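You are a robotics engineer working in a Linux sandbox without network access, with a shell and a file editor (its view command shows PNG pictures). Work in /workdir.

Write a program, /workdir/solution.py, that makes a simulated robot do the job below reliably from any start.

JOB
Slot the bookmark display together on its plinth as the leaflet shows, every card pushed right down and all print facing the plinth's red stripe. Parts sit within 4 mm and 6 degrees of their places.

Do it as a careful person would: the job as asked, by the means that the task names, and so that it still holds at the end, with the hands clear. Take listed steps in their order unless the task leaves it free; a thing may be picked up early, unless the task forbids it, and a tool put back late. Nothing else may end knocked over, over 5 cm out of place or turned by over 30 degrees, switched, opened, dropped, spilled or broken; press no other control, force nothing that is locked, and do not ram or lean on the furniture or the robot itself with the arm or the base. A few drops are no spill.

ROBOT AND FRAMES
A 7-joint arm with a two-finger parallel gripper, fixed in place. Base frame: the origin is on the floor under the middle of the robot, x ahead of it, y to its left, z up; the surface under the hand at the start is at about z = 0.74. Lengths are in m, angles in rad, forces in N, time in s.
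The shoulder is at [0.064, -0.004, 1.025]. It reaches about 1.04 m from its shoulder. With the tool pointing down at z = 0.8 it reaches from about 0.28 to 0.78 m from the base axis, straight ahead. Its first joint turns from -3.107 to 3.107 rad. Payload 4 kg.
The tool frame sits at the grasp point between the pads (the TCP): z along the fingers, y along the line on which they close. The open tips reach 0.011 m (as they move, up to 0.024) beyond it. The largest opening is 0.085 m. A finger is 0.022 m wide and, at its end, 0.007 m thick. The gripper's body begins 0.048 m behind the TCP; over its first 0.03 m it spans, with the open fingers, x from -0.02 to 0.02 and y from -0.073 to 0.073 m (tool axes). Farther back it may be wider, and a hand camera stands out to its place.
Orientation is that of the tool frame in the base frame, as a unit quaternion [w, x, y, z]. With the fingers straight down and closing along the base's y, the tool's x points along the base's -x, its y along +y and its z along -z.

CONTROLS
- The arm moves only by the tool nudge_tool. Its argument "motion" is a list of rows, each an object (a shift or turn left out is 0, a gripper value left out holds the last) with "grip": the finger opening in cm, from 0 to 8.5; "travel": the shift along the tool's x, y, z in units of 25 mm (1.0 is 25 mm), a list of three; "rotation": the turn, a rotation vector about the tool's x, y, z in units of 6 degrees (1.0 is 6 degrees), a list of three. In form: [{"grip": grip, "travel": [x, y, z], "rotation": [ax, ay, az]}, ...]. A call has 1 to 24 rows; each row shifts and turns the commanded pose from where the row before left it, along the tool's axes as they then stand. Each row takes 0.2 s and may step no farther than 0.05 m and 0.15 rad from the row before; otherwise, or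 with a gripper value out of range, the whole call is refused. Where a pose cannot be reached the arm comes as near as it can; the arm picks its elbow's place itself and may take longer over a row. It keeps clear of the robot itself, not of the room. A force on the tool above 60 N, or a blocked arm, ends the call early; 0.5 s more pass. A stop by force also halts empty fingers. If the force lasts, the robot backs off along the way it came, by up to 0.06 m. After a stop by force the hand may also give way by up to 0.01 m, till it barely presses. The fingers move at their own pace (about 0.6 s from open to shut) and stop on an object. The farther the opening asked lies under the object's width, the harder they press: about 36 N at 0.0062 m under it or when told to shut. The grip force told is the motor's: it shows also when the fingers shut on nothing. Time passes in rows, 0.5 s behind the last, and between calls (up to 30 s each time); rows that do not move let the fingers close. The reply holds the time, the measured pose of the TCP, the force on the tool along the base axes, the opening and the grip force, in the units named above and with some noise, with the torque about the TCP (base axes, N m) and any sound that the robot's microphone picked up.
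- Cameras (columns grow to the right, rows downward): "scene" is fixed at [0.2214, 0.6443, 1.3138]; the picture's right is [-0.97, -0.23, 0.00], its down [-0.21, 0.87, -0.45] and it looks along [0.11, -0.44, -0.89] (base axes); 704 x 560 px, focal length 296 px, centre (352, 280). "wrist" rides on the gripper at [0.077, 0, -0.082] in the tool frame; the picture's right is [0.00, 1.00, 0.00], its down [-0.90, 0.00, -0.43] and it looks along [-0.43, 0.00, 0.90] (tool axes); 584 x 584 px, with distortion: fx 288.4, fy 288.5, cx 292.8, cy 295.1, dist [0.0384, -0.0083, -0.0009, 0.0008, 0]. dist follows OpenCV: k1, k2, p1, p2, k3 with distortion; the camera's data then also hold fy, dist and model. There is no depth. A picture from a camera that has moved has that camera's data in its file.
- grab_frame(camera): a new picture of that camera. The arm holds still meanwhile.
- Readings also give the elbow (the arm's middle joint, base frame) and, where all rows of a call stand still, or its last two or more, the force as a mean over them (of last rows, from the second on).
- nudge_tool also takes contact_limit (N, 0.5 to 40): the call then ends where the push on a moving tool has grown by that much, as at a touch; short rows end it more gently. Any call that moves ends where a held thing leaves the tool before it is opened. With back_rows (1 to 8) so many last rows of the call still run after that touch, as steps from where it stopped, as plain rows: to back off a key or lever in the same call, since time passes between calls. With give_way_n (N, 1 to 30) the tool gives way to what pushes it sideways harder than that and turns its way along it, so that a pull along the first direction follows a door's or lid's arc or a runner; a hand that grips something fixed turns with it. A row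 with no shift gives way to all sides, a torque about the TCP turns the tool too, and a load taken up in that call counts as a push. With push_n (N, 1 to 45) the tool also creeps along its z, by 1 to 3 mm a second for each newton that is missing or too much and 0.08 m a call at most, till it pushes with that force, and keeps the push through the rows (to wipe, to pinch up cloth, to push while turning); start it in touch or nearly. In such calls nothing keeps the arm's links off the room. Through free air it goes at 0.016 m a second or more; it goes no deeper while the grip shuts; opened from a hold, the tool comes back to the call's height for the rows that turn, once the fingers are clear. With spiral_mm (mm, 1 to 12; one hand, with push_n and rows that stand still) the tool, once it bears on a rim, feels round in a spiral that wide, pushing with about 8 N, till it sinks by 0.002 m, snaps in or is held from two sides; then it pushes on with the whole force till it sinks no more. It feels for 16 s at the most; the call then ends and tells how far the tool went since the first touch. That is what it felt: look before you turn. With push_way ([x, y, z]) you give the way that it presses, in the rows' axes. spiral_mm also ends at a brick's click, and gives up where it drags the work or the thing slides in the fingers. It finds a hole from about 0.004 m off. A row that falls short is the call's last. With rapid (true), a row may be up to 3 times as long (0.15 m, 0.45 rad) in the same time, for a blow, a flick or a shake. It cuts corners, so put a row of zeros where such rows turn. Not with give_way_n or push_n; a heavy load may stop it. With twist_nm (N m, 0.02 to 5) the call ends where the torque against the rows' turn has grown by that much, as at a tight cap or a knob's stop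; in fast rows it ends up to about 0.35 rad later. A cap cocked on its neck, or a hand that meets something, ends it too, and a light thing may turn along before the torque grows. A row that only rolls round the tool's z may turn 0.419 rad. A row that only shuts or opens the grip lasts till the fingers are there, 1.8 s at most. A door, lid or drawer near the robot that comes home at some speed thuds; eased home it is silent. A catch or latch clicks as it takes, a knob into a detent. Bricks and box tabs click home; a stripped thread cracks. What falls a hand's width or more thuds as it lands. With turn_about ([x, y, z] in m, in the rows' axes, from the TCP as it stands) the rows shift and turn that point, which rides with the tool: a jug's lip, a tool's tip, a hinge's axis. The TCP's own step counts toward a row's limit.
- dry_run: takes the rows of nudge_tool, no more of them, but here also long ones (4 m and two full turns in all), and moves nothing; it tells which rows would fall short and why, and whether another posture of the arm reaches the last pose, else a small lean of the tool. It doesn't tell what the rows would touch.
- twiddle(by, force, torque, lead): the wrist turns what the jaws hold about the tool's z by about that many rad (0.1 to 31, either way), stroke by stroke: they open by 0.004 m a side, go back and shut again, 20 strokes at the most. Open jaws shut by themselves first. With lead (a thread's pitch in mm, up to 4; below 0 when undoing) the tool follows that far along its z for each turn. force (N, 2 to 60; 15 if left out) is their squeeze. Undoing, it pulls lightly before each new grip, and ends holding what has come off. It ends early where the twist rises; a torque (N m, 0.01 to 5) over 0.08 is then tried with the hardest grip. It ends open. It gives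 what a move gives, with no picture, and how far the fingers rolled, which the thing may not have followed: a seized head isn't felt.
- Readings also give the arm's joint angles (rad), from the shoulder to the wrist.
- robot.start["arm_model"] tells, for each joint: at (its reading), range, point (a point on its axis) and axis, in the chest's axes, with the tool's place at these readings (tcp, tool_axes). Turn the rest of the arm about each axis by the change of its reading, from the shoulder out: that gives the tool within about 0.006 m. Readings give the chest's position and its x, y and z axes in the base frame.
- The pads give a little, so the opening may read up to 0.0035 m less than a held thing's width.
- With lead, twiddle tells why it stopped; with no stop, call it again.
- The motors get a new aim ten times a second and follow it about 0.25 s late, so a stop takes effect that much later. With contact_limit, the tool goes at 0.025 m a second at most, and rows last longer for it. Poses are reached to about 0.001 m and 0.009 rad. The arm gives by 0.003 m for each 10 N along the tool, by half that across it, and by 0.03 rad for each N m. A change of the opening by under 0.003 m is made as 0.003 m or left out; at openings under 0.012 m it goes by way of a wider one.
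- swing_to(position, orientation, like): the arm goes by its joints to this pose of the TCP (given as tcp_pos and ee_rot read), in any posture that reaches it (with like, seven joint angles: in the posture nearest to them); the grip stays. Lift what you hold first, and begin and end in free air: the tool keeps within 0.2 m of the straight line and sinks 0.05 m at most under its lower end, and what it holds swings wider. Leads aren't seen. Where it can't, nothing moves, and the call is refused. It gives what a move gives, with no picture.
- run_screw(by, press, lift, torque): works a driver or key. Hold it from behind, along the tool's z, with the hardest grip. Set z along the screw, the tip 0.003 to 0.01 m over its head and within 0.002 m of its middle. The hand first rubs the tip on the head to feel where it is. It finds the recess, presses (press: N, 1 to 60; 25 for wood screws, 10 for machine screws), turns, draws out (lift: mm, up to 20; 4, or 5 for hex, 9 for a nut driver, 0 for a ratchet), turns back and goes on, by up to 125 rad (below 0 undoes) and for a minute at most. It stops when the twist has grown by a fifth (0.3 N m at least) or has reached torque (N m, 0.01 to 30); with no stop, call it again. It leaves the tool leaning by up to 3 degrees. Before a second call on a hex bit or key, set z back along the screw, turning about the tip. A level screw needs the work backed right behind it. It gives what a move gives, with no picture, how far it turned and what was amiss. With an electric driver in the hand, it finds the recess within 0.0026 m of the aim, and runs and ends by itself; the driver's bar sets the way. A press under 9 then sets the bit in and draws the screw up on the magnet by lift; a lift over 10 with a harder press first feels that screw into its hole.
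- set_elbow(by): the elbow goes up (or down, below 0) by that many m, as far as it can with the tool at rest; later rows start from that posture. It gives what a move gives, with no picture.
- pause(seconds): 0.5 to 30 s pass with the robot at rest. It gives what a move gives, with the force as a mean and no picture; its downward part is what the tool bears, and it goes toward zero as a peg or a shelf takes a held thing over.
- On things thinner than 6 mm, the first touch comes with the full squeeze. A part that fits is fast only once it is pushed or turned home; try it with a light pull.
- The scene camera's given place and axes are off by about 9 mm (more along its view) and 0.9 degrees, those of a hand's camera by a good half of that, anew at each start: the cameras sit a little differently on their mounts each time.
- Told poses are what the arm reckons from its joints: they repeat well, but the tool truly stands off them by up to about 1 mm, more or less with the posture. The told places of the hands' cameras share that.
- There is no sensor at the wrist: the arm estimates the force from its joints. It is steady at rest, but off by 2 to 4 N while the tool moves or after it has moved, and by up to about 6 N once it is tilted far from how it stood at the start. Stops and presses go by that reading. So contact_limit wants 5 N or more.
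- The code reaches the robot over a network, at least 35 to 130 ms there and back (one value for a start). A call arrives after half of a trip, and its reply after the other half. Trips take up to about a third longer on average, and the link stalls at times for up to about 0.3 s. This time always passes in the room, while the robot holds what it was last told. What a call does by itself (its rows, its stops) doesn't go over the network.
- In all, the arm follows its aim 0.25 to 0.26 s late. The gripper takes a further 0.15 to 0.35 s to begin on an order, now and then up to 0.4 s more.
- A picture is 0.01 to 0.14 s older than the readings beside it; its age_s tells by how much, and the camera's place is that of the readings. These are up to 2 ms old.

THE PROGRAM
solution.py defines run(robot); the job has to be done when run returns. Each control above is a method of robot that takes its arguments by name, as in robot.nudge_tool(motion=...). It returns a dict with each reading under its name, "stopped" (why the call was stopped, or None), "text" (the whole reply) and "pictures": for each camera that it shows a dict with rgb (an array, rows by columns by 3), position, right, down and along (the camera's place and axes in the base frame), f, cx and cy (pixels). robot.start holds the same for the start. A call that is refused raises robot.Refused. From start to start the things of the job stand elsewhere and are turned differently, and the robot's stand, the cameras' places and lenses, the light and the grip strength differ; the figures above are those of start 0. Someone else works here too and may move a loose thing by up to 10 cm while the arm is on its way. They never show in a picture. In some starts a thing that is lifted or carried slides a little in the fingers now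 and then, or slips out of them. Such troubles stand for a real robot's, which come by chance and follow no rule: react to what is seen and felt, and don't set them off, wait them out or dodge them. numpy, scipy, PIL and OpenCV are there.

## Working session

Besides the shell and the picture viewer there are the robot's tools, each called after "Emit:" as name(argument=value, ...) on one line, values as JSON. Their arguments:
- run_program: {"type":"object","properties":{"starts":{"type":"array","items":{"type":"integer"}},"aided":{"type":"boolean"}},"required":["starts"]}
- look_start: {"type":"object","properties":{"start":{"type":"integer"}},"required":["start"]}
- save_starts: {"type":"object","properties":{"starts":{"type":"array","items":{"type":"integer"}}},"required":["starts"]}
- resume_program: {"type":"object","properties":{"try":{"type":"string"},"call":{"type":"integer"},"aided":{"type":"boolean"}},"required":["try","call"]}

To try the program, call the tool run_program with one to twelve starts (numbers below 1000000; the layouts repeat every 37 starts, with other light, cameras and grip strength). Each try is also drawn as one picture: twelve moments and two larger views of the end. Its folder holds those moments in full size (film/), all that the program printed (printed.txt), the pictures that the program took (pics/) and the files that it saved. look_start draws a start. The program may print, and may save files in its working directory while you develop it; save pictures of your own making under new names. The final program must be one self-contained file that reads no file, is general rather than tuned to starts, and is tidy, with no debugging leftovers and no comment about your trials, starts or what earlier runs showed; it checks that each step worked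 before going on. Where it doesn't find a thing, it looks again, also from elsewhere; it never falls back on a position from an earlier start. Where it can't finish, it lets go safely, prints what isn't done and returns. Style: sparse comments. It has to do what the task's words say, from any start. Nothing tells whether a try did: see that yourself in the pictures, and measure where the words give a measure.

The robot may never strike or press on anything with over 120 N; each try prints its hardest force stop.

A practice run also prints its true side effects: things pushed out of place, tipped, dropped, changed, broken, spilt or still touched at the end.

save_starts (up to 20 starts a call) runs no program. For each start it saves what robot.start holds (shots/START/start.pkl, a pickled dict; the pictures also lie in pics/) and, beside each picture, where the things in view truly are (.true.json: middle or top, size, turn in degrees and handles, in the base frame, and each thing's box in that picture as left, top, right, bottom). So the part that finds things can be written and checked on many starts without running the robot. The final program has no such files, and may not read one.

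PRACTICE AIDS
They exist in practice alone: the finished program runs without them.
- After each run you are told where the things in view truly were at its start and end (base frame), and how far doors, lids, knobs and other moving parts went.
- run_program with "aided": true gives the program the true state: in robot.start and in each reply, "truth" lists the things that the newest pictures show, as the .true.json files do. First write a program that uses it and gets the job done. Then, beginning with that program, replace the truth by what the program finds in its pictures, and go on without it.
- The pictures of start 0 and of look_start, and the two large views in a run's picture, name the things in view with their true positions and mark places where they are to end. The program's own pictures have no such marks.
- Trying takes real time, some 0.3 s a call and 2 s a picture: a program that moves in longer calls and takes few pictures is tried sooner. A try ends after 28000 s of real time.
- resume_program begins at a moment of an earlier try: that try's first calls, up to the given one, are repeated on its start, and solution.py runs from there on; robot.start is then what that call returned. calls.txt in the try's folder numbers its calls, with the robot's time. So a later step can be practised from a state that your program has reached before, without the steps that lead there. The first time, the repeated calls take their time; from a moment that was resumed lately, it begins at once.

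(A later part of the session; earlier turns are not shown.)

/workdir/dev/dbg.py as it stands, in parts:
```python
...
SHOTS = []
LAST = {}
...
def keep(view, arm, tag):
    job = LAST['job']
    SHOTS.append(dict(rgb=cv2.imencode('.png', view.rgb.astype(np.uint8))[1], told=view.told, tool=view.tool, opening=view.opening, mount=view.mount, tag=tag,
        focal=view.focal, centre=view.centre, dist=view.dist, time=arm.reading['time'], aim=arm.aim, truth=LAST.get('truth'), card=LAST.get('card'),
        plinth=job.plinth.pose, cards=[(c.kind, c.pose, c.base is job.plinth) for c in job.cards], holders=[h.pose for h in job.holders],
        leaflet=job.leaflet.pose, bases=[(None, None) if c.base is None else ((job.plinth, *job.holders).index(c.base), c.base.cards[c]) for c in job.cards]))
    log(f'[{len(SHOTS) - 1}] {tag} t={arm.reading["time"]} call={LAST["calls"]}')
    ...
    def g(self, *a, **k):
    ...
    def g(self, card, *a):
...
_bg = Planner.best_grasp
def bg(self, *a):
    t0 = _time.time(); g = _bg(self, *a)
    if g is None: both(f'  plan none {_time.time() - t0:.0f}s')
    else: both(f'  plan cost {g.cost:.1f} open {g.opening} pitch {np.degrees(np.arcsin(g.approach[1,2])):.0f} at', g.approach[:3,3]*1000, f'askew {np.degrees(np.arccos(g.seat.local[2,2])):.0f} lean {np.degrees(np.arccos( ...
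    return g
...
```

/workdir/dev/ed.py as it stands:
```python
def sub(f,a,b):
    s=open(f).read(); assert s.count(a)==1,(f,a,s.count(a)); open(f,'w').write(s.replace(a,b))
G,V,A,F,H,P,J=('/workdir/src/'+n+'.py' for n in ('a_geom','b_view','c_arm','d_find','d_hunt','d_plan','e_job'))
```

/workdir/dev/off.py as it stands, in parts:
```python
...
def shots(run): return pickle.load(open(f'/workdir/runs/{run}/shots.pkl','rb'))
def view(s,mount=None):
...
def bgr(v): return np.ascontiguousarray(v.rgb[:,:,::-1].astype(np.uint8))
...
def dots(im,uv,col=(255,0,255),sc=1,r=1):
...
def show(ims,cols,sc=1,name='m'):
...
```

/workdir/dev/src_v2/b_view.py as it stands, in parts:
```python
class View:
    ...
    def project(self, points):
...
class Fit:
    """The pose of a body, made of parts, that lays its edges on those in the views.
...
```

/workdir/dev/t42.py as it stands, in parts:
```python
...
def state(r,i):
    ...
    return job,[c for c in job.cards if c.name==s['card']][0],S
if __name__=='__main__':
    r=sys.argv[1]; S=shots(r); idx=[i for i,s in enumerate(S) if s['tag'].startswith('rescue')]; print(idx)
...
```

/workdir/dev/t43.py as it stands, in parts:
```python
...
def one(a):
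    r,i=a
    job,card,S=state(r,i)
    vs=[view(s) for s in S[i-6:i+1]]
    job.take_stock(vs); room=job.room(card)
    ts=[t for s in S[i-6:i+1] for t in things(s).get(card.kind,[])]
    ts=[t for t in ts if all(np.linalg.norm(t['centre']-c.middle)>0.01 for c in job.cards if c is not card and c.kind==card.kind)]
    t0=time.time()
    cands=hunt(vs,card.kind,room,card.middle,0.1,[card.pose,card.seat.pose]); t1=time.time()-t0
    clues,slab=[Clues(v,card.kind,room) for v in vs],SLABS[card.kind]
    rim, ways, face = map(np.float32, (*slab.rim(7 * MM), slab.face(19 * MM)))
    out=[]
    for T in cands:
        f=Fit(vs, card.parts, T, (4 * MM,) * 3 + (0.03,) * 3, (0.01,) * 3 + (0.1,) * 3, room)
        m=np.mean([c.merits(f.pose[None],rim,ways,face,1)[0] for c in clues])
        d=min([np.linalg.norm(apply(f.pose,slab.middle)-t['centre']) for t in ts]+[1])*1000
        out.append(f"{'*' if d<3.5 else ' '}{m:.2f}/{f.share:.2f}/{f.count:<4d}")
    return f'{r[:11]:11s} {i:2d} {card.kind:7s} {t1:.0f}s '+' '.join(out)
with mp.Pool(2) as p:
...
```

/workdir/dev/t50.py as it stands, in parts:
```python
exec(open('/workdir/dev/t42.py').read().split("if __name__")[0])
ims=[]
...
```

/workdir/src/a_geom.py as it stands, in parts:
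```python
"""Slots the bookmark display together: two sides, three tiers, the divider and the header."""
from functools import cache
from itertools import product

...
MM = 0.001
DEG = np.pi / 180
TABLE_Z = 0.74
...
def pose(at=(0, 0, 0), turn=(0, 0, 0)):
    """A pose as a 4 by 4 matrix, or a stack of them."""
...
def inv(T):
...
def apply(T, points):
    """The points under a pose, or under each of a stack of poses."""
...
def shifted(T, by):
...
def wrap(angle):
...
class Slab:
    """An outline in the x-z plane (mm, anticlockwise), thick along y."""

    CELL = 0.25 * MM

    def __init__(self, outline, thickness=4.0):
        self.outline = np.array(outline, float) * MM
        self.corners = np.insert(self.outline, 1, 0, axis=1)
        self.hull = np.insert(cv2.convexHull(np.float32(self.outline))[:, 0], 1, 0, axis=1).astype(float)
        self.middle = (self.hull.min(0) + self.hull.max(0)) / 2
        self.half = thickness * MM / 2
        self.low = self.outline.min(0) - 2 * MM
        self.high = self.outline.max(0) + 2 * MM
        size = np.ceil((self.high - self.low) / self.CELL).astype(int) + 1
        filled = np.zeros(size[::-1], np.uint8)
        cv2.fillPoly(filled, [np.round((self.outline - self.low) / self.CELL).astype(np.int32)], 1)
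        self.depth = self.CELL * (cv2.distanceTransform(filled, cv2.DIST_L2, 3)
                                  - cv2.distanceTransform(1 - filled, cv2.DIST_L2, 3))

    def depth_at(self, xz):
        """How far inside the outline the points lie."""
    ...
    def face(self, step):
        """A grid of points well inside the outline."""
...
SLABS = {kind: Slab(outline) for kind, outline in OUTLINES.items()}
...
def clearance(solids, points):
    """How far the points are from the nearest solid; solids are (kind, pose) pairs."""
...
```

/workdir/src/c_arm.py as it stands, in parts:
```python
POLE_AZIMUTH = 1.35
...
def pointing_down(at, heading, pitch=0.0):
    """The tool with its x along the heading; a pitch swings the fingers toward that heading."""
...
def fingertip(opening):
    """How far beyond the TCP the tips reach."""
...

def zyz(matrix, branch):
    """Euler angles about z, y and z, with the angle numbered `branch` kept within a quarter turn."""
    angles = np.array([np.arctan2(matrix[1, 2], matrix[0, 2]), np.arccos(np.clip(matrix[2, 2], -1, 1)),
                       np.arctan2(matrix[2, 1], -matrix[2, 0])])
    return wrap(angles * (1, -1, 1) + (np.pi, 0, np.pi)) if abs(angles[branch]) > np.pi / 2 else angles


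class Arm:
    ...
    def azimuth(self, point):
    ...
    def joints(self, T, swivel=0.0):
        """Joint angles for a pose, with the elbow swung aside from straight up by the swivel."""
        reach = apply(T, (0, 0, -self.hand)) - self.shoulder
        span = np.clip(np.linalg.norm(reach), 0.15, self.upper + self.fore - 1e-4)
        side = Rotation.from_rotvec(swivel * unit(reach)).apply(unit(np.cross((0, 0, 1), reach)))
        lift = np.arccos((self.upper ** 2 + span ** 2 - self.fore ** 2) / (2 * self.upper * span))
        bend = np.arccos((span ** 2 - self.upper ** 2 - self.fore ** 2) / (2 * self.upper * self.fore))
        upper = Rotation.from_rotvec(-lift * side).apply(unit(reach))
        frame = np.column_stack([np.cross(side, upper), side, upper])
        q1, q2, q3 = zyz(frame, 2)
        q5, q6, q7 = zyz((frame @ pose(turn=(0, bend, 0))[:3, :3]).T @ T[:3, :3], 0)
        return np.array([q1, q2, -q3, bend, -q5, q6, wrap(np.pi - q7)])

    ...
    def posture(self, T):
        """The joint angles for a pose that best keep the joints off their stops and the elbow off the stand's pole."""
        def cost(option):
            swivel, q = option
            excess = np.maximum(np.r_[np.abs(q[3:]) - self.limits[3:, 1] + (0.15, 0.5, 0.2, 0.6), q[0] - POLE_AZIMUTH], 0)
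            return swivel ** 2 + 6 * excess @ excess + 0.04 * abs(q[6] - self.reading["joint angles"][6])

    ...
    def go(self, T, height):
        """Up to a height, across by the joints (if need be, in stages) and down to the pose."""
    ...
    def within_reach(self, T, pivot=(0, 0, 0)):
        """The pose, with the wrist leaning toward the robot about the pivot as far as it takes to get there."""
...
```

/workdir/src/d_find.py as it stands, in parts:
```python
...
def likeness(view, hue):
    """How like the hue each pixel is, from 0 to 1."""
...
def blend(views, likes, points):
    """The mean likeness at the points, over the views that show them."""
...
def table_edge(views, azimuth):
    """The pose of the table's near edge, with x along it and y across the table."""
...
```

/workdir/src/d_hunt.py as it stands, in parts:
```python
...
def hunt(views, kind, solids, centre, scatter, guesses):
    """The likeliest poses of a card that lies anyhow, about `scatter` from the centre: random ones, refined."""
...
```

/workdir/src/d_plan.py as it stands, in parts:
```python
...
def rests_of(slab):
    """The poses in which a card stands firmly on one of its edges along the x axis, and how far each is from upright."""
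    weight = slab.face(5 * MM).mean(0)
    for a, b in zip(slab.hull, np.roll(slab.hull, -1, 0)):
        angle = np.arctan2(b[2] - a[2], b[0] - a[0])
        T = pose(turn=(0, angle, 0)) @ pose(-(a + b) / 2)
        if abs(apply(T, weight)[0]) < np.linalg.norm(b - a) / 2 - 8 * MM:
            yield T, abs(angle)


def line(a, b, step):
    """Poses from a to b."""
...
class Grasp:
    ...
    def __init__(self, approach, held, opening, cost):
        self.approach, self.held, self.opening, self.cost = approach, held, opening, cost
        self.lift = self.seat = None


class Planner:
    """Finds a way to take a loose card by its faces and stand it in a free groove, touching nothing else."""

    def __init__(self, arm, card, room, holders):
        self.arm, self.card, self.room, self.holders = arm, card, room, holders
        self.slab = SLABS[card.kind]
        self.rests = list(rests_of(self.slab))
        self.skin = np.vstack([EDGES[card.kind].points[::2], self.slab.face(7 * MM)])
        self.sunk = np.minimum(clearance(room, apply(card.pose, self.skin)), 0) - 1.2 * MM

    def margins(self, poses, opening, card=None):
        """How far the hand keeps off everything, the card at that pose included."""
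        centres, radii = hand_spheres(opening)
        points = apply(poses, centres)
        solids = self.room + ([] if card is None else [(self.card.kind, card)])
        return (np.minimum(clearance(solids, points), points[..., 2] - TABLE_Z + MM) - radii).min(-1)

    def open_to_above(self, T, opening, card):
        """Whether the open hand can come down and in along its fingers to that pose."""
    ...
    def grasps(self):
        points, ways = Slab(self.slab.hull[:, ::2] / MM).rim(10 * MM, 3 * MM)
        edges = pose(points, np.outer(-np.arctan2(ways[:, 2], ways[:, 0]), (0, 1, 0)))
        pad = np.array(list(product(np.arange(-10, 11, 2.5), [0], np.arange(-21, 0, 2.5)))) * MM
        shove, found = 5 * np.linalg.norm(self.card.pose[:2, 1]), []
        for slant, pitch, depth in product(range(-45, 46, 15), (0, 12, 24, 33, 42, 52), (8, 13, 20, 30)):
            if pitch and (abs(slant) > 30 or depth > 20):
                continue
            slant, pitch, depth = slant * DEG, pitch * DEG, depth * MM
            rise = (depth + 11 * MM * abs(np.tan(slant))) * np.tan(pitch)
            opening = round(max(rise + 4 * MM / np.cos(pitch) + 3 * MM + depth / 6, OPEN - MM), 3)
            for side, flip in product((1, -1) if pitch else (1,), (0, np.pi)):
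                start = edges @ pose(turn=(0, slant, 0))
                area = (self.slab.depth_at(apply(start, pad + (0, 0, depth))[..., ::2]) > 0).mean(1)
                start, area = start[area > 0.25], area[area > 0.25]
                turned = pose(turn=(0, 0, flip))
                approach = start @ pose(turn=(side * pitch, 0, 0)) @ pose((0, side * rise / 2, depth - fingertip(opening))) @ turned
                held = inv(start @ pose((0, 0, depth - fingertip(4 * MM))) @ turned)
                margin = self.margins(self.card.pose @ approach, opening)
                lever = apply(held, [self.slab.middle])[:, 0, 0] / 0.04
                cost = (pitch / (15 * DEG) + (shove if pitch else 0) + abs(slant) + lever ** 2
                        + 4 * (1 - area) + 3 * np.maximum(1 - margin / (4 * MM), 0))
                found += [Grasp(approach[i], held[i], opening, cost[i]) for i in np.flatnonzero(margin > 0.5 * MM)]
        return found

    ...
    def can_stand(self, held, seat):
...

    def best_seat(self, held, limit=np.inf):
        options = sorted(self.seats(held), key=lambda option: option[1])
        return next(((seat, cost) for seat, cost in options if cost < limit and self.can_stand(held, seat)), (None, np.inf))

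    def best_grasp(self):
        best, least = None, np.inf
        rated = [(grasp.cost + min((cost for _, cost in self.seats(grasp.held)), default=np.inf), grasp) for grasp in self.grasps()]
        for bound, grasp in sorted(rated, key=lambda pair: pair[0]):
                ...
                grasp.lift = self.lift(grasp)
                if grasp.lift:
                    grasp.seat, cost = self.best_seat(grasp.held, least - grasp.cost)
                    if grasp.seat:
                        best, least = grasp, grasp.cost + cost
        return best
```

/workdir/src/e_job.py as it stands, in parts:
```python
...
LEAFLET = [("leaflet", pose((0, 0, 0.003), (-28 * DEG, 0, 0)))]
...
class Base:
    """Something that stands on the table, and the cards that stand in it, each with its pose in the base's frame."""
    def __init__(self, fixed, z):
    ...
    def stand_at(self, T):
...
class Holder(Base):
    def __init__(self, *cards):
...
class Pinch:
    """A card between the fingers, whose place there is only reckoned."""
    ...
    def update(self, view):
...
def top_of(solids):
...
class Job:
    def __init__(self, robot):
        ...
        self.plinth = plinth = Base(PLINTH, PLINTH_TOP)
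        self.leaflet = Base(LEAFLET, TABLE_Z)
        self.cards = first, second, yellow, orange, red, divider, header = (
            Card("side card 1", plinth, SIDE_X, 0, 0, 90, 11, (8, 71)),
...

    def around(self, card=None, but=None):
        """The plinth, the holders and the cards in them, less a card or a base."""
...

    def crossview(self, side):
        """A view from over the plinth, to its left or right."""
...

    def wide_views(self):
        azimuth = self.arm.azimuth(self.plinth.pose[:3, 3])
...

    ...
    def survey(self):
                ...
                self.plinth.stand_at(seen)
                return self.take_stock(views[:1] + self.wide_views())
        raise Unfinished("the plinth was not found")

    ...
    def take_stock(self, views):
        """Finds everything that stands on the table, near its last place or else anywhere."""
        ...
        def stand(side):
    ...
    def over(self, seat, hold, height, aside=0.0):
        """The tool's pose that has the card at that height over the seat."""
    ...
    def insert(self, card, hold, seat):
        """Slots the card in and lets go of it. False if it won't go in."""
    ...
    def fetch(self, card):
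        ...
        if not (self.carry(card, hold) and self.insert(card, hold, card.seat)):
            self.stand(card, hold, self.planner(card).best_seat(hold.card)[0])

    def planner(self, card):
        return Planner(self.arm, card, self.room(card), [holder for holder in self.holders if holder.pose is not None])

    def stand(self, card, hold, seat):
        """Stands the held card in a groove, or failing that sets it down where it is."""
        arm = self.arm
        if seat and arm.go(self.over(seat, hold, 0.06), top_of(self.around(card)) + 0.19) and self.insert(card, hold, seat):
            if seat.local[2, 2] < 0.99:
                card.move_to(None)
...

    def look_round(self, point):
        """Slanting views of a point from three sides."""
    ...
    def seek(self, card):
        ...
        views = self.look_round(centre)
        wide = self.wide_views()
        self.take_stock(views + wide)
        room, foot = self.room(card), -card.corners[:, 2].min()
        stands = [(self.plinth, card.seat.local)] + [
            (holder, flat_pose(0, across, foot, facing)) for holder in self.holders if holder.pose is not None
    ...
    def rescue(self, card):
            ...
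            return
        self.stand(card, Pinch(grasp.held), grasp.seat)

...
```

View /workdir/v/m.png

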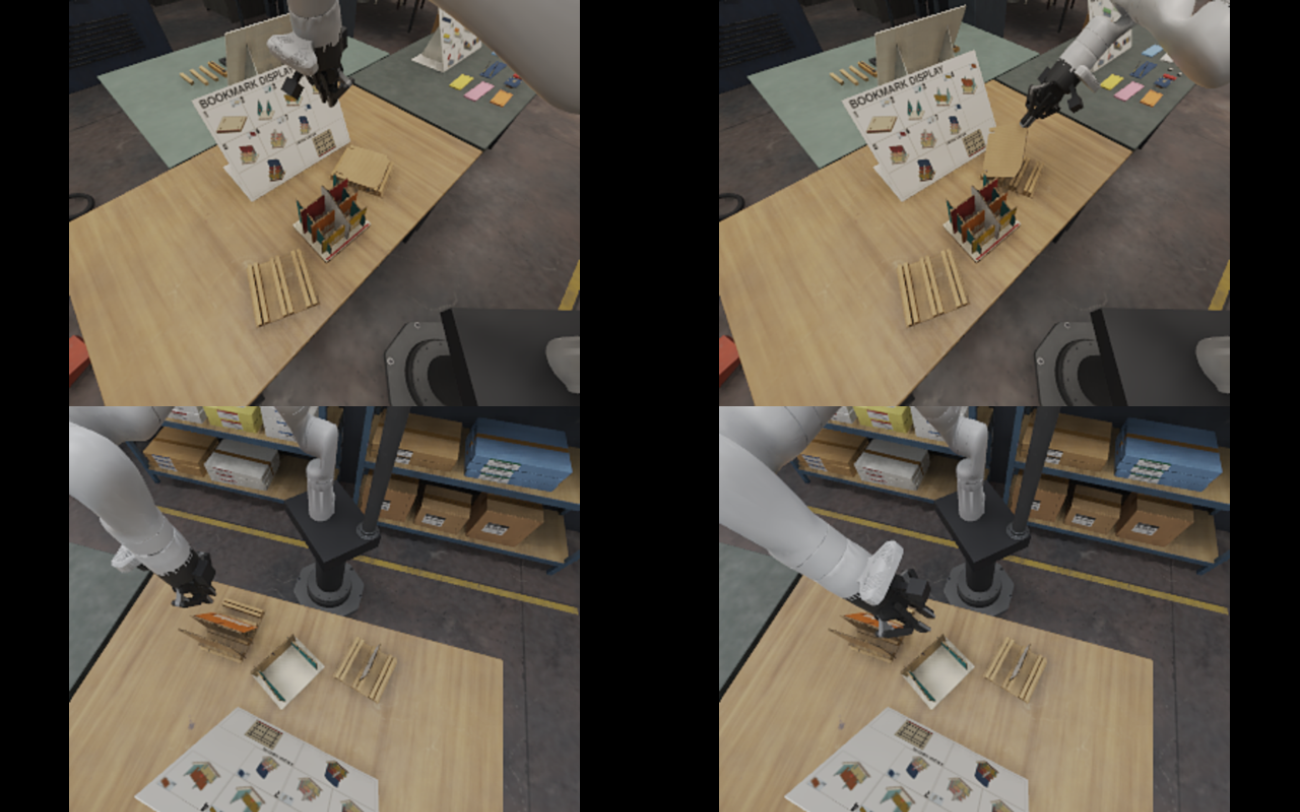

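```bash
cd /workdir; cat > /tmp/e.py <<'EOF'
exec(open('/workdir/dev/ed.py').read())
sub(A,'''def zyz(matrix, branch):
    """Euler angles about z, y and z, with the angle numbered `branch` kept within a quarter turn."""
    angles = np.array([np.arctan2(matrix[1, 2], matrix[0, 2]), np.arccos(np.clip(matrix[2, 2], -1, 1)),
                       np.arctan2(matrix[2, 1], -matrix[2, 0])])
    return wrap(angles * (1, -1, 1) + (np.pi, 0, np.pi)) if abs(angles[branch]) > np.pi / 2 else angles
''','''def zyz(matrix):
    """Euler angles about z, y and z."""
    return (np.arctan2(matrix[1, 2], matrix[0, 2]), np.arccos(np.clip(matrix[2, 2], -1, 1)),
            np.arctan2(matrix[2, 1], -matrix[2, 0]))
''')
sub(A,'''        q1, q2, q3 = zyz(frame, 2)
        q5, q6, q7 = zyz((frame @ pose(turn=(0, bend, 0))[:3, :3]).T @ T[:3, :3], 0)
''','''        q1, q2, q3 = zyz(frame)
        if abs(q3) > np.pi / 2:
            q1, q2, q3 = wrap(q1 + np.pi), -q2, wrap(q3 + np.pi)
        q5, q6, q7 = zyz((frame @ pose(turn=(0, bend, 0))[:3, :3]).T @ T[:3, :3])
''')
sub(A,'''            excess = np.maximum(np.r_[np.abs(q[3:]) - self.limits[3:, 1] + (0.15, 0.5, 0.2, 0.6), q[0] - POLE_AZIMUTH], 0)
''','''            near_stops = np.abs(q[3:]) - self.limits[3:, 1] + (0.15, 0.5, 0.2, 0.6)
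            excess = np.maximum(np.r_[near_stops, q[0] - POLE_AZIMUTH, 0.4 - q[5]], 0)
''')
sub(G,'''        self.depth = self.CELL * (cv2.distanceTransform(filled, cv2.DIST_L2, 3)
                                  - cv2.distanceTransform(1 - filled, cv2.DIST_L2, 3))
''','''        self.depth = self.CELL * (cv2.distanceTransform(filled, cv2.DIST_L2, 3)
                                  - cv2.distanceTransform(1 - filled, cv2.DIST_L2, 3))
        self.weight = self.face(5 * MM).mean(0)
''')
sub(G,'''    """An outline in the x-z plane (mm, anticlockwise), thick along y."""''','''    """An outline in the x-z plane (mm, anticlockwise), thick along y. `weight` is its centre of mass."""''')
sub(G,'''from itertools''','''from heapq import heappop, heappush
from itertools''')
sub(P,'''    weight = slab.face(5 * MM).mean(0)
''','')
sub(P,'apply(T, weight)','apply(T, slab.weight)')
sub(P,'[self.slab.middle]','[self.slab.weight]')
sub(P,'''    def __init__(self, arm, card, room, holders):
        self.arm, self.card, self.room, self.holders = arm, card, room, holders
''','''    def __init__(self, arm, card, room, holders, edge):
        self.arm, self.card, self.room, self.holders, self.edge = arm, card, room, holders, edge
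''')
sub(P,'''        return (np.minimum(clearance(solids, points), points[..., 2] - TABLE_Z + MM) - radii).min(-1)
''','''        _, inward, up = np.moveaxis(apply(inv(self.edge), points), -1, 0)
        table = np.clip(-inward - 2 * MM, up + MM, up + 0.025)
        return (np.minimum(clearance(solids, points), table) - radii).min(-1)
''')
sub(P,'''    def best_seat(self, held, limit=np.inf):
        options = sorted(self.seats(held), key=lambda option: option[1])
        return next(((seat, cost) for seat, cost in options if cost < limit and self.can_stand(held, seat)), (None, np.inf))
''','''    def good_seats(self, held, limit=np.inf):
        options = sorted(self.seats(held), key=lambda option: option[1])
        return ((seat, cost) for seat, cost in options if cost < limit and self.can_stand(held, seat))
''')
sub(P,'''                if grasp.lift:
                    grasp.seat, cost = self.best_seat(grasp.held, least - grasp.cost)
                    if grasp.seat:
                        best, least = grasp, grasp.cost + cost
        return best
''','''                seat, cost = next(self.good_seats(grasp.held, least - grasp.cost) if grasp.lift else iter(()), (None, 0))
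                if seat:
                    best, least = grasp, grasp.cost + cost
        return best

    def slide(self):
        """The tool's way, its shut tips pressing on the lying card, that takes it part way over the table's edge."""
        lying = self.card.pose
        normal = lying[:3, 1] * np.sign(lying[2, 1])
        spot = apply(lying, self.slab.weight) + self.slab.half * normal
        propped = apply(lying, self.skin) - spot
        flat = apply(pose(turn=np.cross(normal, (0, 0, 1))), propped)
        tips, cell = (0, 0, fingertip(0)), 0.01
        inward = apply(inv(self.edge), spot)[1] - 0.014
        rows = max(round(inward / cell), 1)

        def at(i, j, z):
            return np.r_[spot[:2] + self.edge[:2, :2] @ (i * cell, -j * inward / rows), z]

        def tool(i, j, z, heading):
            return self.arm.within_reach(pointing_down(at(i, j, z), heading) @ inv(pose(tips)), tips)

        @cache
        def card_room(i, j, down):
            points = flat + at(i, j, TABLE_Z + 4 * MM) if down else propped + at(i, j, spot[2] + 4 * MM)
            return clearance(self.room, points).min()

        headings = [self.arm.azimuth(spot) + turn * DEG for turn in (0, -45, 45, -90, 90, -135, 135)]
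        queue = [(0, 0, [(0, 0, spot[2])], heading) for heading in headings
                 if self.open_to_above(tool(0, 0, spot[2] + 0.01, heading), 0, None)]
        seen = set()
        while queue and normal[2] > 0.9:
            _, cost, path, heading = heappop(queue)
            i, j, z = path[-1]
            if j == rows:
                return [tool(*stop, heading) for stop in path]
            for a, b in product((i - 1, i, i + 1), (j - 1, j, j + 1)):
                down = card_room(a, b, True) > 0
                if (a, b, heading) in seen or not (down or (card_room(i, j, True) <= 0 and card_room(a, b, False) > 0)):
                    continue
                seen.add((a, b, heading))
                stop = (a, b, TABLE_Z + 4 * MM if down else spot[2])
                raised = shifted(tool(*stop, heading), (0, 0, 0.01))
                room = min(self.margins(raised, 0), card_room(a, b, down))
                if room > 0 and -raised[2, 2] > 0.87 and abs(a) < 50:
                    total = cost + np.hypot(a - i, b - j) * (1 + 3 * max(1 - room / 0.015, 0))
                    heappush(queue, (total + 1.5 * (rows - b), total, path + [stop], heading))
''')
sub(P,'''        self.lift = self.seat = None''','''        self.lift = None''')
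sub(J,'''        return Planner(self.arm, card, self.room(card), [holder for holder in self.holders if holder.pose is not None])
''','''        holders = [holder for holder in self.holders if holder.pose is not None]
        return Planner(self.arm, card, self.room(card), holders, self.edge)
''')
sub(J,'''            self.stand(card, hold, self.planner(card).best_seat(hold.card)[0])''','''            self.stand(card, hold)''')
sub(J,'''self.stand(card, Pinch(grasp.held), grasp.seat)''','''self.stand(card, Pinch(grasp.held))''')
sub(J,'''    def stand(self, card, hold, seat):
        """Stands the held card in a groove, or failing that sets it down where it is."""
        arm = self.arm
        if seat and arm.go(self.over(seat, hold, 0.06), top_of(self.around(card)) + 0.19) and self.insert(card, hold, seat):
''','''    def stand(self, card, hold):
        """Stands the held card in a groove, or failing that sets it down where it is."""
        arm, height = self.arm, top_of(self.around(card)) + 0.19
        seats = islice(self.planner(card).good_seats(hold.card), 3)
        seat = next((seat for seat, _ in seats if arm.go(self.over(seat, hold, 0.06), height)), None)
        if seat and self.insert(card, hold, seat):
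''')
sub(G,'import product','import islice, product')
sub(J,'''                return self.take_stock(views[:1] + self.wide_views())
''','''                wide = self.wide_views()
                self.edge = table_edge([wide[0], wide[-1]], azimuth)
                return self.take_stock(views[:1] + wide)
''')
sub(J,'''        self.leaflet = Base(LEAFLET, TABLE_Z)
''','''        self.leaflet, self.edge = Base(LEAFLET, TABLE_Z), None
''')
sub('/workdir/dev/dbg.py',"leaflet=job.leaflet.pose,","leaflet=job.leaflet.pose, edge=job.edge, last=None,")
sub('/workdir/dev/dbg.py',""", f'askew {np.degrees(np.arccos(g.seat.local[2,2])):.0f} lean {np.degrees(np.arccos(-(g.seat.pose @ inv(g.held))[2,2])):.0f} {_time.time() - t0:.0f}s')""",""", f'{_time.time() - t0:.0f}s')""")
sub('/workdir/dev/dbg.py',"    t0 = _time.time(); g = _bg(self, *a)\n","    t0 = _time.time(); g = _bg(self, *a); SHOTS and SHOTS[-1].update(last=self.card.pose, state=([b.pose for b in (LAST['job'].plinth, *LAST['job'].holders, LAST['job'].leaflet)]))\n")
EOF
python /tmp/e.py; cat > dev/t51.py <<'EOF'
exec(open('/workdir/dev/t42.py').read().split("if __name__")[0])
import os
def lost(r):
    """The job with the card as the last seek found it."""
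    S=shots(r); job,card,S=state(r,len(S)-1)
    W=[view(s) for s in S if s['tag'].startswith('crossview')][:2]
    job.edge=table_edge(W,job.arm.azimuth(job.plinth.pose[:3,3]))
    vs=[view(s) for s in S if 'look_round' in s['tag']][-3:]+[view(s) for s in S if 'wide_views' in s['tag']][-4:]
    f=f'/tmp/lost_{r}.pkl'
    if not os.path.exists(f):
        job.take_stock(vs); room=job.room(card)
        fit=max((Fit(vs,card.parts,T,(4*MM,)*3+(0.03,)*3,(0.01,)*3+(0.1,)*3,room) for T in hunt(vs,card.kind,room,card.middle,0.08,[card.pose])),key=lambda f:(f.share-.45)*f.count)
        pickle.dump((fit.pose,[b.pose for b in (job.plinth,*job.holders,job.leaflet)]),open(f,'wb'))
    card.pose,B=pickle.load(open(f,'rb'))
    for b,T in zip((job.plinth,*job.holders,job.leaflet),B): b.stand_at(T)
    return job,card
def draw(job,card,way,title):
    im=np.full((420,640,3),255,np.uint8); E=inv(job.edge)
    def px(p): q=apply(E,p); return np.int32(np.c_[320+q[:,0]*620,360-q[:,1]*620])
    cv2.line(im,(0,360),(640,360),(0,0,0))
    for k,T in job.room(card):
        if k in SLABS:
            p=np.vstack([SLABS[k].hull+(0,s*SLABS[k].half,0) for s in(-1,1)]); cv2.polylines(im,[cv2.convexHull(px(apply(T,p)))],True,(90,90,90))
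    cv2.polylines(im,[px(apply(card.pose,card.corners))],True,(0,0,255))
    if way:
        tips=np.array([apply(T,(0,0,fingertip(0))) for T in way]); cv2.polylines(im,[px(tips)],False,(255,0,0),2)
        cv2.polylines(im,[px(apply(card.pose,card.corners)+tips[-1]-tips[0])],True,(0,160,0))
    cv2.putText(im,title,(5,410),0,0.6,(0,0,0),2); return im
if __name__=='__main__':
    ims=[]
    for r in sys.argv[1:]:
        job,card=lost(r); t0=time.time(); way=job.planner(card).slide(); t1=time.time()-t0
        ims.append(draw(job,card,way,r)); print(r,card.name,way and len(way),f'{t1:.0f}s',way and max(np.degrees(np.arccos(-T[2,2])) for T in way))
        if way:
            n=card.pose[:3,1]*np.sign(card.pose[2,1]); w=apply(card.pose,SLABS[card.kind].weight)
            card.pose=pose(apply(way[-1],(0,0,fingertip(0)))-(0,0,2*MM),np.cross(n,(0,0,1)))@shifted(card.pose,-w)
            t0=time.time(); g=job.planner(card).best_grasp()
            print('   grasp',g and (round(g.cost,1),np.degrees(np.arcsin(g.approach[1,2])).round(),job.arm.posture(card.pose@g.approach)),f'{time.time()-t0:.0f}s')
    show(ims,2)
EOF
python dev/t51.py 049_start0 049_start8 052_start2 052_start5 052_start13
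```

```text
049_start0 side card 1 30 3s 0.0
   grasp (np.float64(5.7), np.float64(-42.0), array([ 0.5 ,  0.93, -0.  ,  2.2 , -1.34,  0.84,  1.56])) 4s
049_start8 yellow tier 61 1s 11.499999999999975
   grasp (np.float64(3.2), np.float64(33.0), array([-0.59,  1.07, -0.  ,  1.86, -1.36,  1.03,  1.32])) 7s
052_start2 red tier 10 0s 0.0
   grasp (np.float64(2.9), np.float64(-33.0), array([ 1.45,  1.12, -0.42,  2.19,  1.2 ,  1.29, -1.87])) 4s
052_start5 divider None 0s None
052_start13 header None 0s None/workdir/src/a_geom.py:78: RuntimeWarning: Mean of empty slice.
  self.weight = self.face(5 * MM).mean(0)
numpy/_core/_methods.py:136: RuntimeWarning: invalid value encountered in divide
  ret = um.true_divide(
```

View /workdir/v/m.png

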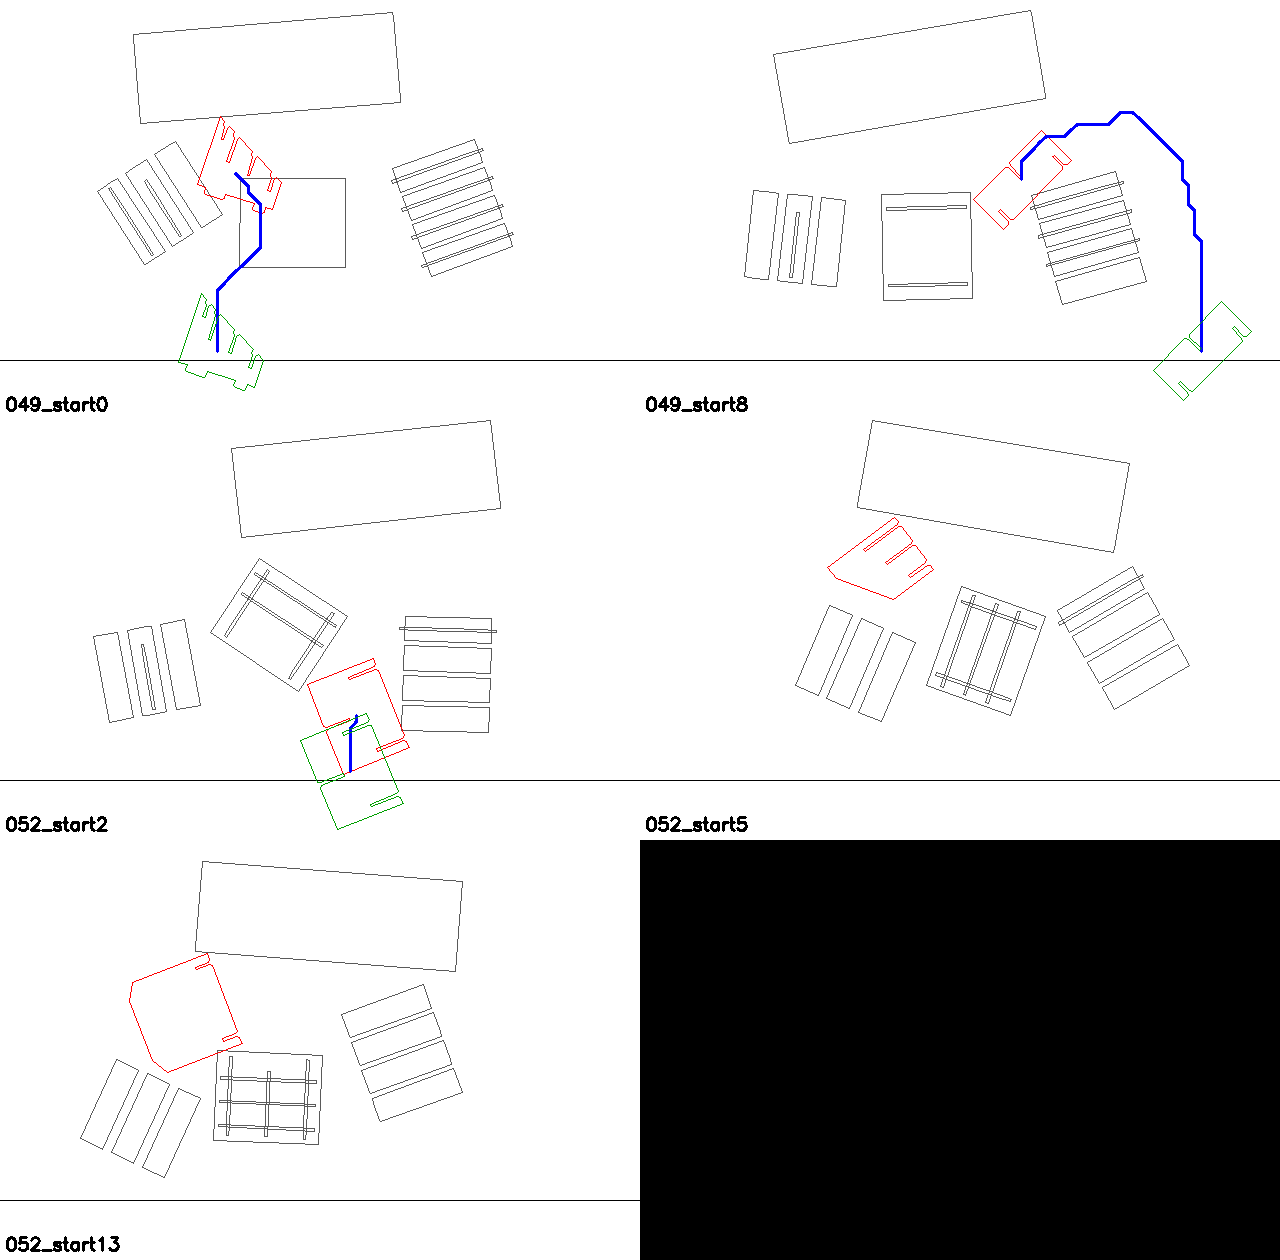

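```bash
cd /workdir; cat > /tmp/e.py <<'EOF'
exec(open('/workdir/dev/ed.py').read())
sub(G,'''        self.weight = self.face(5 * MM).mean(0)
''','''
    @cached_property
    def weight(self):
        """The centre of mass."""
        return self.face(5 * MM).mean(0)
''')
sub(G,''' `weight` is its centre of mass."""''','"""')
sub(G,'import cache','import cache, cached_property')
s=open(P).read()
s=s[:s.index('\n    def slide(self):')]+'''

class Slide:
    """Finds a way to slide a lying card, under the shut fingertips, till it sticks out over the table's edge.

    Stops are cells of a grid: along the edge, and toward it. A card that is propped on something
    may move on over it, but not back up once it is down on the table."""

    CELL = 0.01
    TIPS = (0, 0, fingertip(0))

    def __init__(self, planner):
        self.planner, self.arm, self.edge = planner, planner.arm, planner.edge
        lying = planner.card.pose
        self.normal = lying[:3, 1] * np.sign(lying[2, 1])
        self.spot = apply(lying, planner.slab.weight) + planner.slab.half * self.normal
        self.propped = apply(lying, planner.skin) - self.spot
        self.flat = apply(pose(turn=np.cross(self.normal, (0, 0, 1))), self.propped)
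        self.along, inward, _ = apply(inv(self.edge), self.spot) - (0, 0.014, 0)
        self.rows = max(round(inward / self.CELL), 1)
        self.step = self.edge[:3, :2] * (self.CELL, -inward / self.rows)
        self.state = cache(self.state)

    def state(self, cell):
        """Whether the card is down at that cell, where the tips are, and the room that the card has."""
        at = self.spot + self.step @ cell
        low = np.r_[at[:2], TABLE_Z + 4 * MM]
        room = clearance(self.planner.room, self.flat + low).min()
        if room > 0:
            return True, low, room
        return False, at, clearance(self.planner.room, self.propped + at + (0, 0, 4 * MM)).min()

    def tool(self, cell, heading, above=0.0):
        T = pointing_down(self.state(cell)[1] + (0, 0, above), heading) @ inv(pose(self.TIPS))
        return self.arm.within_reach(T, self.TIPS)

    def way(self):
        """The tool's poses, from over the card to the edge, or None."""
        queue, seen = [], set()
        for heading in self.arm.azimuth(self.spot) + np.array([0, -45, 45, -90, 90, -135, 135]) * DEG:
            descent = [self.tool((0, 0), heading, above) for above in np.arange(0.2, 0.005, -0.01)]
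            if self.normal[2] > 0.9 and self.planner.margins(np.array(descent), 0).min() > MM:
                queue.append((0, 0, heading, [(0, 0)]))
        while queue:
            _, cost, heading, cells = heappop(queue)
            i, j = last = cells[-1]
            if j == self.rows:
                return [self.tool((0, 0), heading, 0.015)] + [self.tool(cell, heading) for cell in cells]
            for cell in product((i - 1, i, i + 1), (j - 1, j, j + 1)):
                down, _, room = self.state(cell)
                if (cell, heading) in seen or self.state(last)[0] > down:
                    continue
                seen.add((cell, heading))
                T = self.tool(cell, heading, 0.01)
                room = min(room, self.planner.margins(T, 0))
                if room > 0 and T[2, 2] < -0.87 and abs(self.along + cell[0] * self.CELL) < 0.45:
                    total = cost + np.hypot(cell[0] - i, cell[1] - j) * (1 + 3 * max(1 - room / 0.015, 0))
                    heappush(queue, (total + 1.5 * (self.rows - cell[1]), total, heading, cells + [cell]))
'''
open(P,'w').write(s)
sub('/workdir/dev/t51.py','job.planner(card).slide()','Slide(job.planner(card)).way()')
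sub('/workdir/dev/t51.py','tips[-1]-tips[0]','tips[-1]-tips[1]')
EOF
python /tmp/e.py; python dev/t51.py 049_start0 049_start8 052_start2 052_start5 052_start13; cat > /tmp/t.py <<'EOF'
exec(open('/workdir/dev/t42.py').read().split("if __name__")[0])
for r in sorted(glob.glob('runs/052_*')):
    r=r.split('/')[-1]; S=shots(r); vs=[view(s) for s in S if 'wide_views' in s['tag']][:4]; P=S[-1]['plinth']; az=np.arctan2(P[1,3]+0.004,P[0,3]-0.064)
    E=table_edge(vs[::3],az); xs=np.arange(-1,1,.01)
    w=blend(vs,[np.minimum(2*likeness(v,'wood'),1) for v in vs],apply(E,np.stack(np.meshgrid(xs,np.arange(.01,.05,.01),0),-1)[:,:,0])).mean(0)
    print(r,round(np.linalg.norm(E[:2,3]),3),xs[w>.4][[0,-1]])
EOF
python /tmp/t.py
```

```text
049_start0 side card 1 31 3s 0.0
   grasp (np.float64(5.7), np.float64(-42.0), array([ 0.5 ,  0.93, -0.  ,  2.2 , -1.34,  0.84,  1.56])) 4s
049_start8 yellow tier 62 1s 11.499999999999975
   grasp (np.float64(3.2), np.float64(33.0), array([-0.59,  1.07, -0.  ,  1.86, -1.36,  1.03,  1.32])) 7s
052_start2 red tier 11 0s 0.0
   grasp (np.float64(2.9), np.float64(-33.0), array([ 1.45,  1.12, -0.42,  2.19,  1.2 ,  1.29, -1.87])) 4s
052_start5 divider 49 1s 6.000000000000086
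   grasp (np.float64(2.6), np.float64(33.0), array([ 1.7 ,  1.37, -0.9 ,  1.54,  1.72,  1.83,  1.97])) 3s
052_start13 header None 4s None
052_start1 0.35 [-0.67  0.52]
052_start10 0.448 [-0.67  0.53]
052_start11 0.45 [-0.61  0.58]
052_start13 0.448 [-0.67  0.53]
052_start14 0.4 [-0.52  0.66]
052_start17 0.35 [-0.62  0.57]
052_start2 0.35 [-0.62  0.56]
052_start29 0.348 [-0.56  0.63]
052_start30 0.4 [-0.62  0.58]
052_start31 0.154 [-0.5   0.56]
052_start32 0.35 [-0.67  0.53]
052_start5 0.4 [-0.57  0.63]
```

View /workdir/v/m.png

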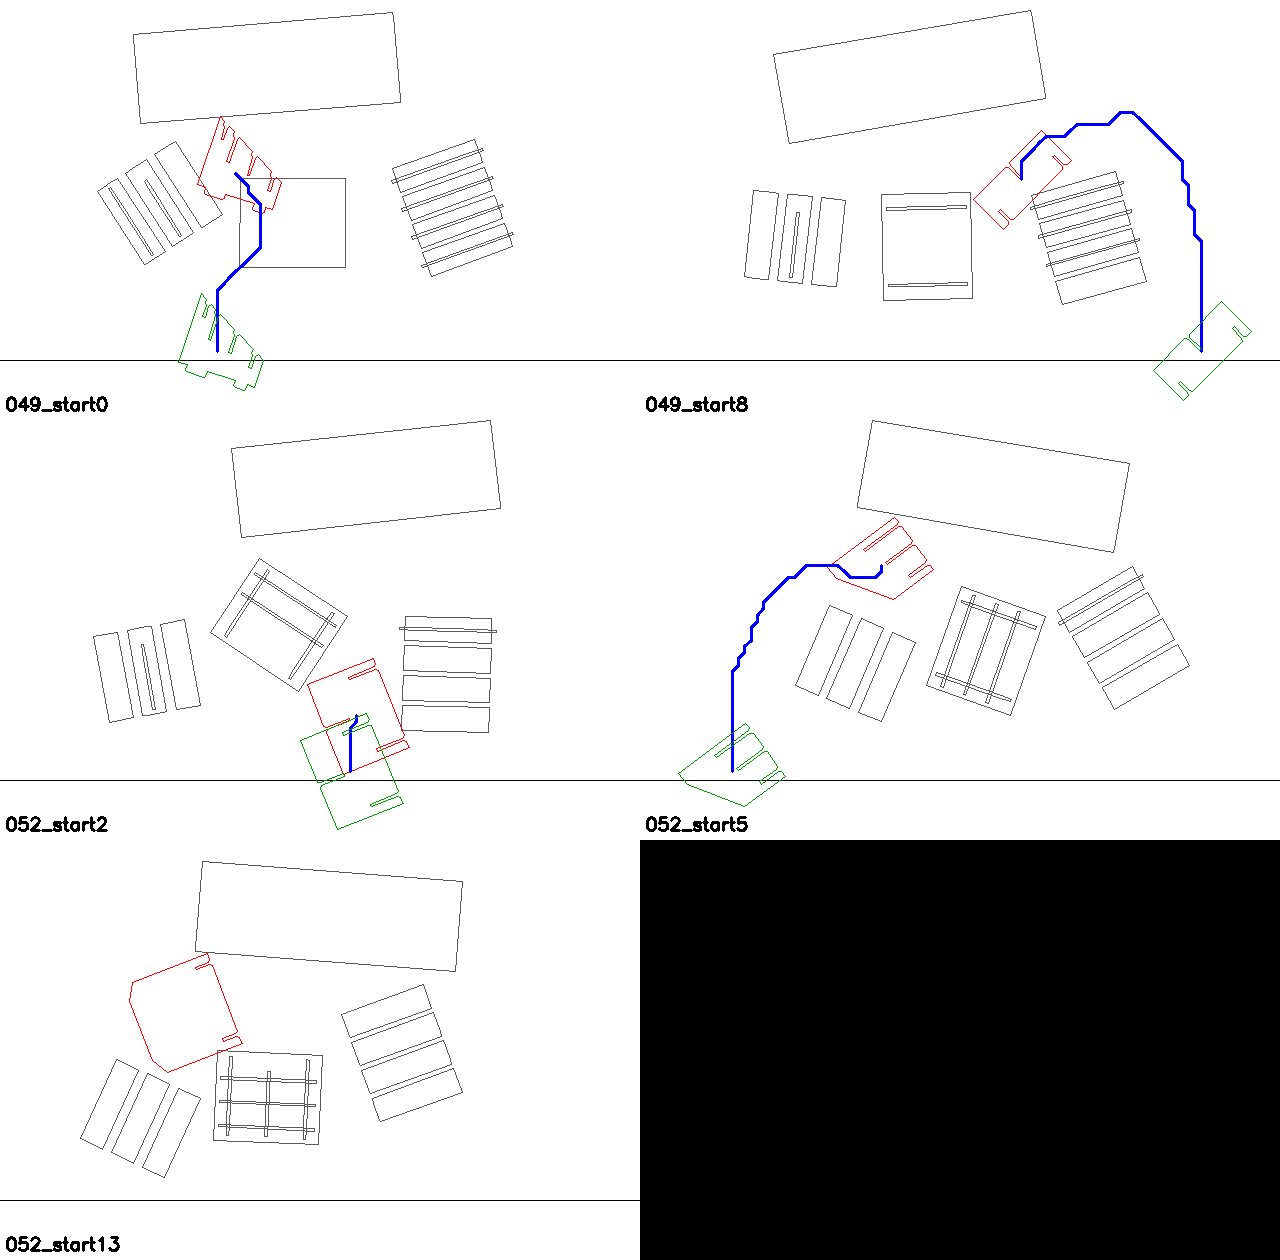

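```bash
cd /workdir; cat > /tmp/t.py <<'EOF'
exec(open('/workdir/dev/t42.py').read().split("if __name__")[0])
S=shots('052_start31'); vs=[view(s) for s in S if 'wide_views' in s['tag']][:4]; P=S[-1]['plinth']; az=np.arctan2(P[1,3]+0.004,P[0,3]-0.064)
E=table_edge(vs[::3],az); ims=[]
for v in vs[::3]+vs[1:2]:
    ims.append(dots(bgr(v),v.project(apply(E,[(x,0,0) for x in np.arange(-.6,.6,.02)])),r=2))
for v in vs[::3]+vs[1:2]: ims.append(cv2.cvtColor(np.uint8(255*np.minimum(2*likeness(v,'wood'),1)),cv2.COLOR_GRAY2BGR))
show(ims,3,0.6)
EOF
python /tmp/t.py
```

```text
(no output)
```

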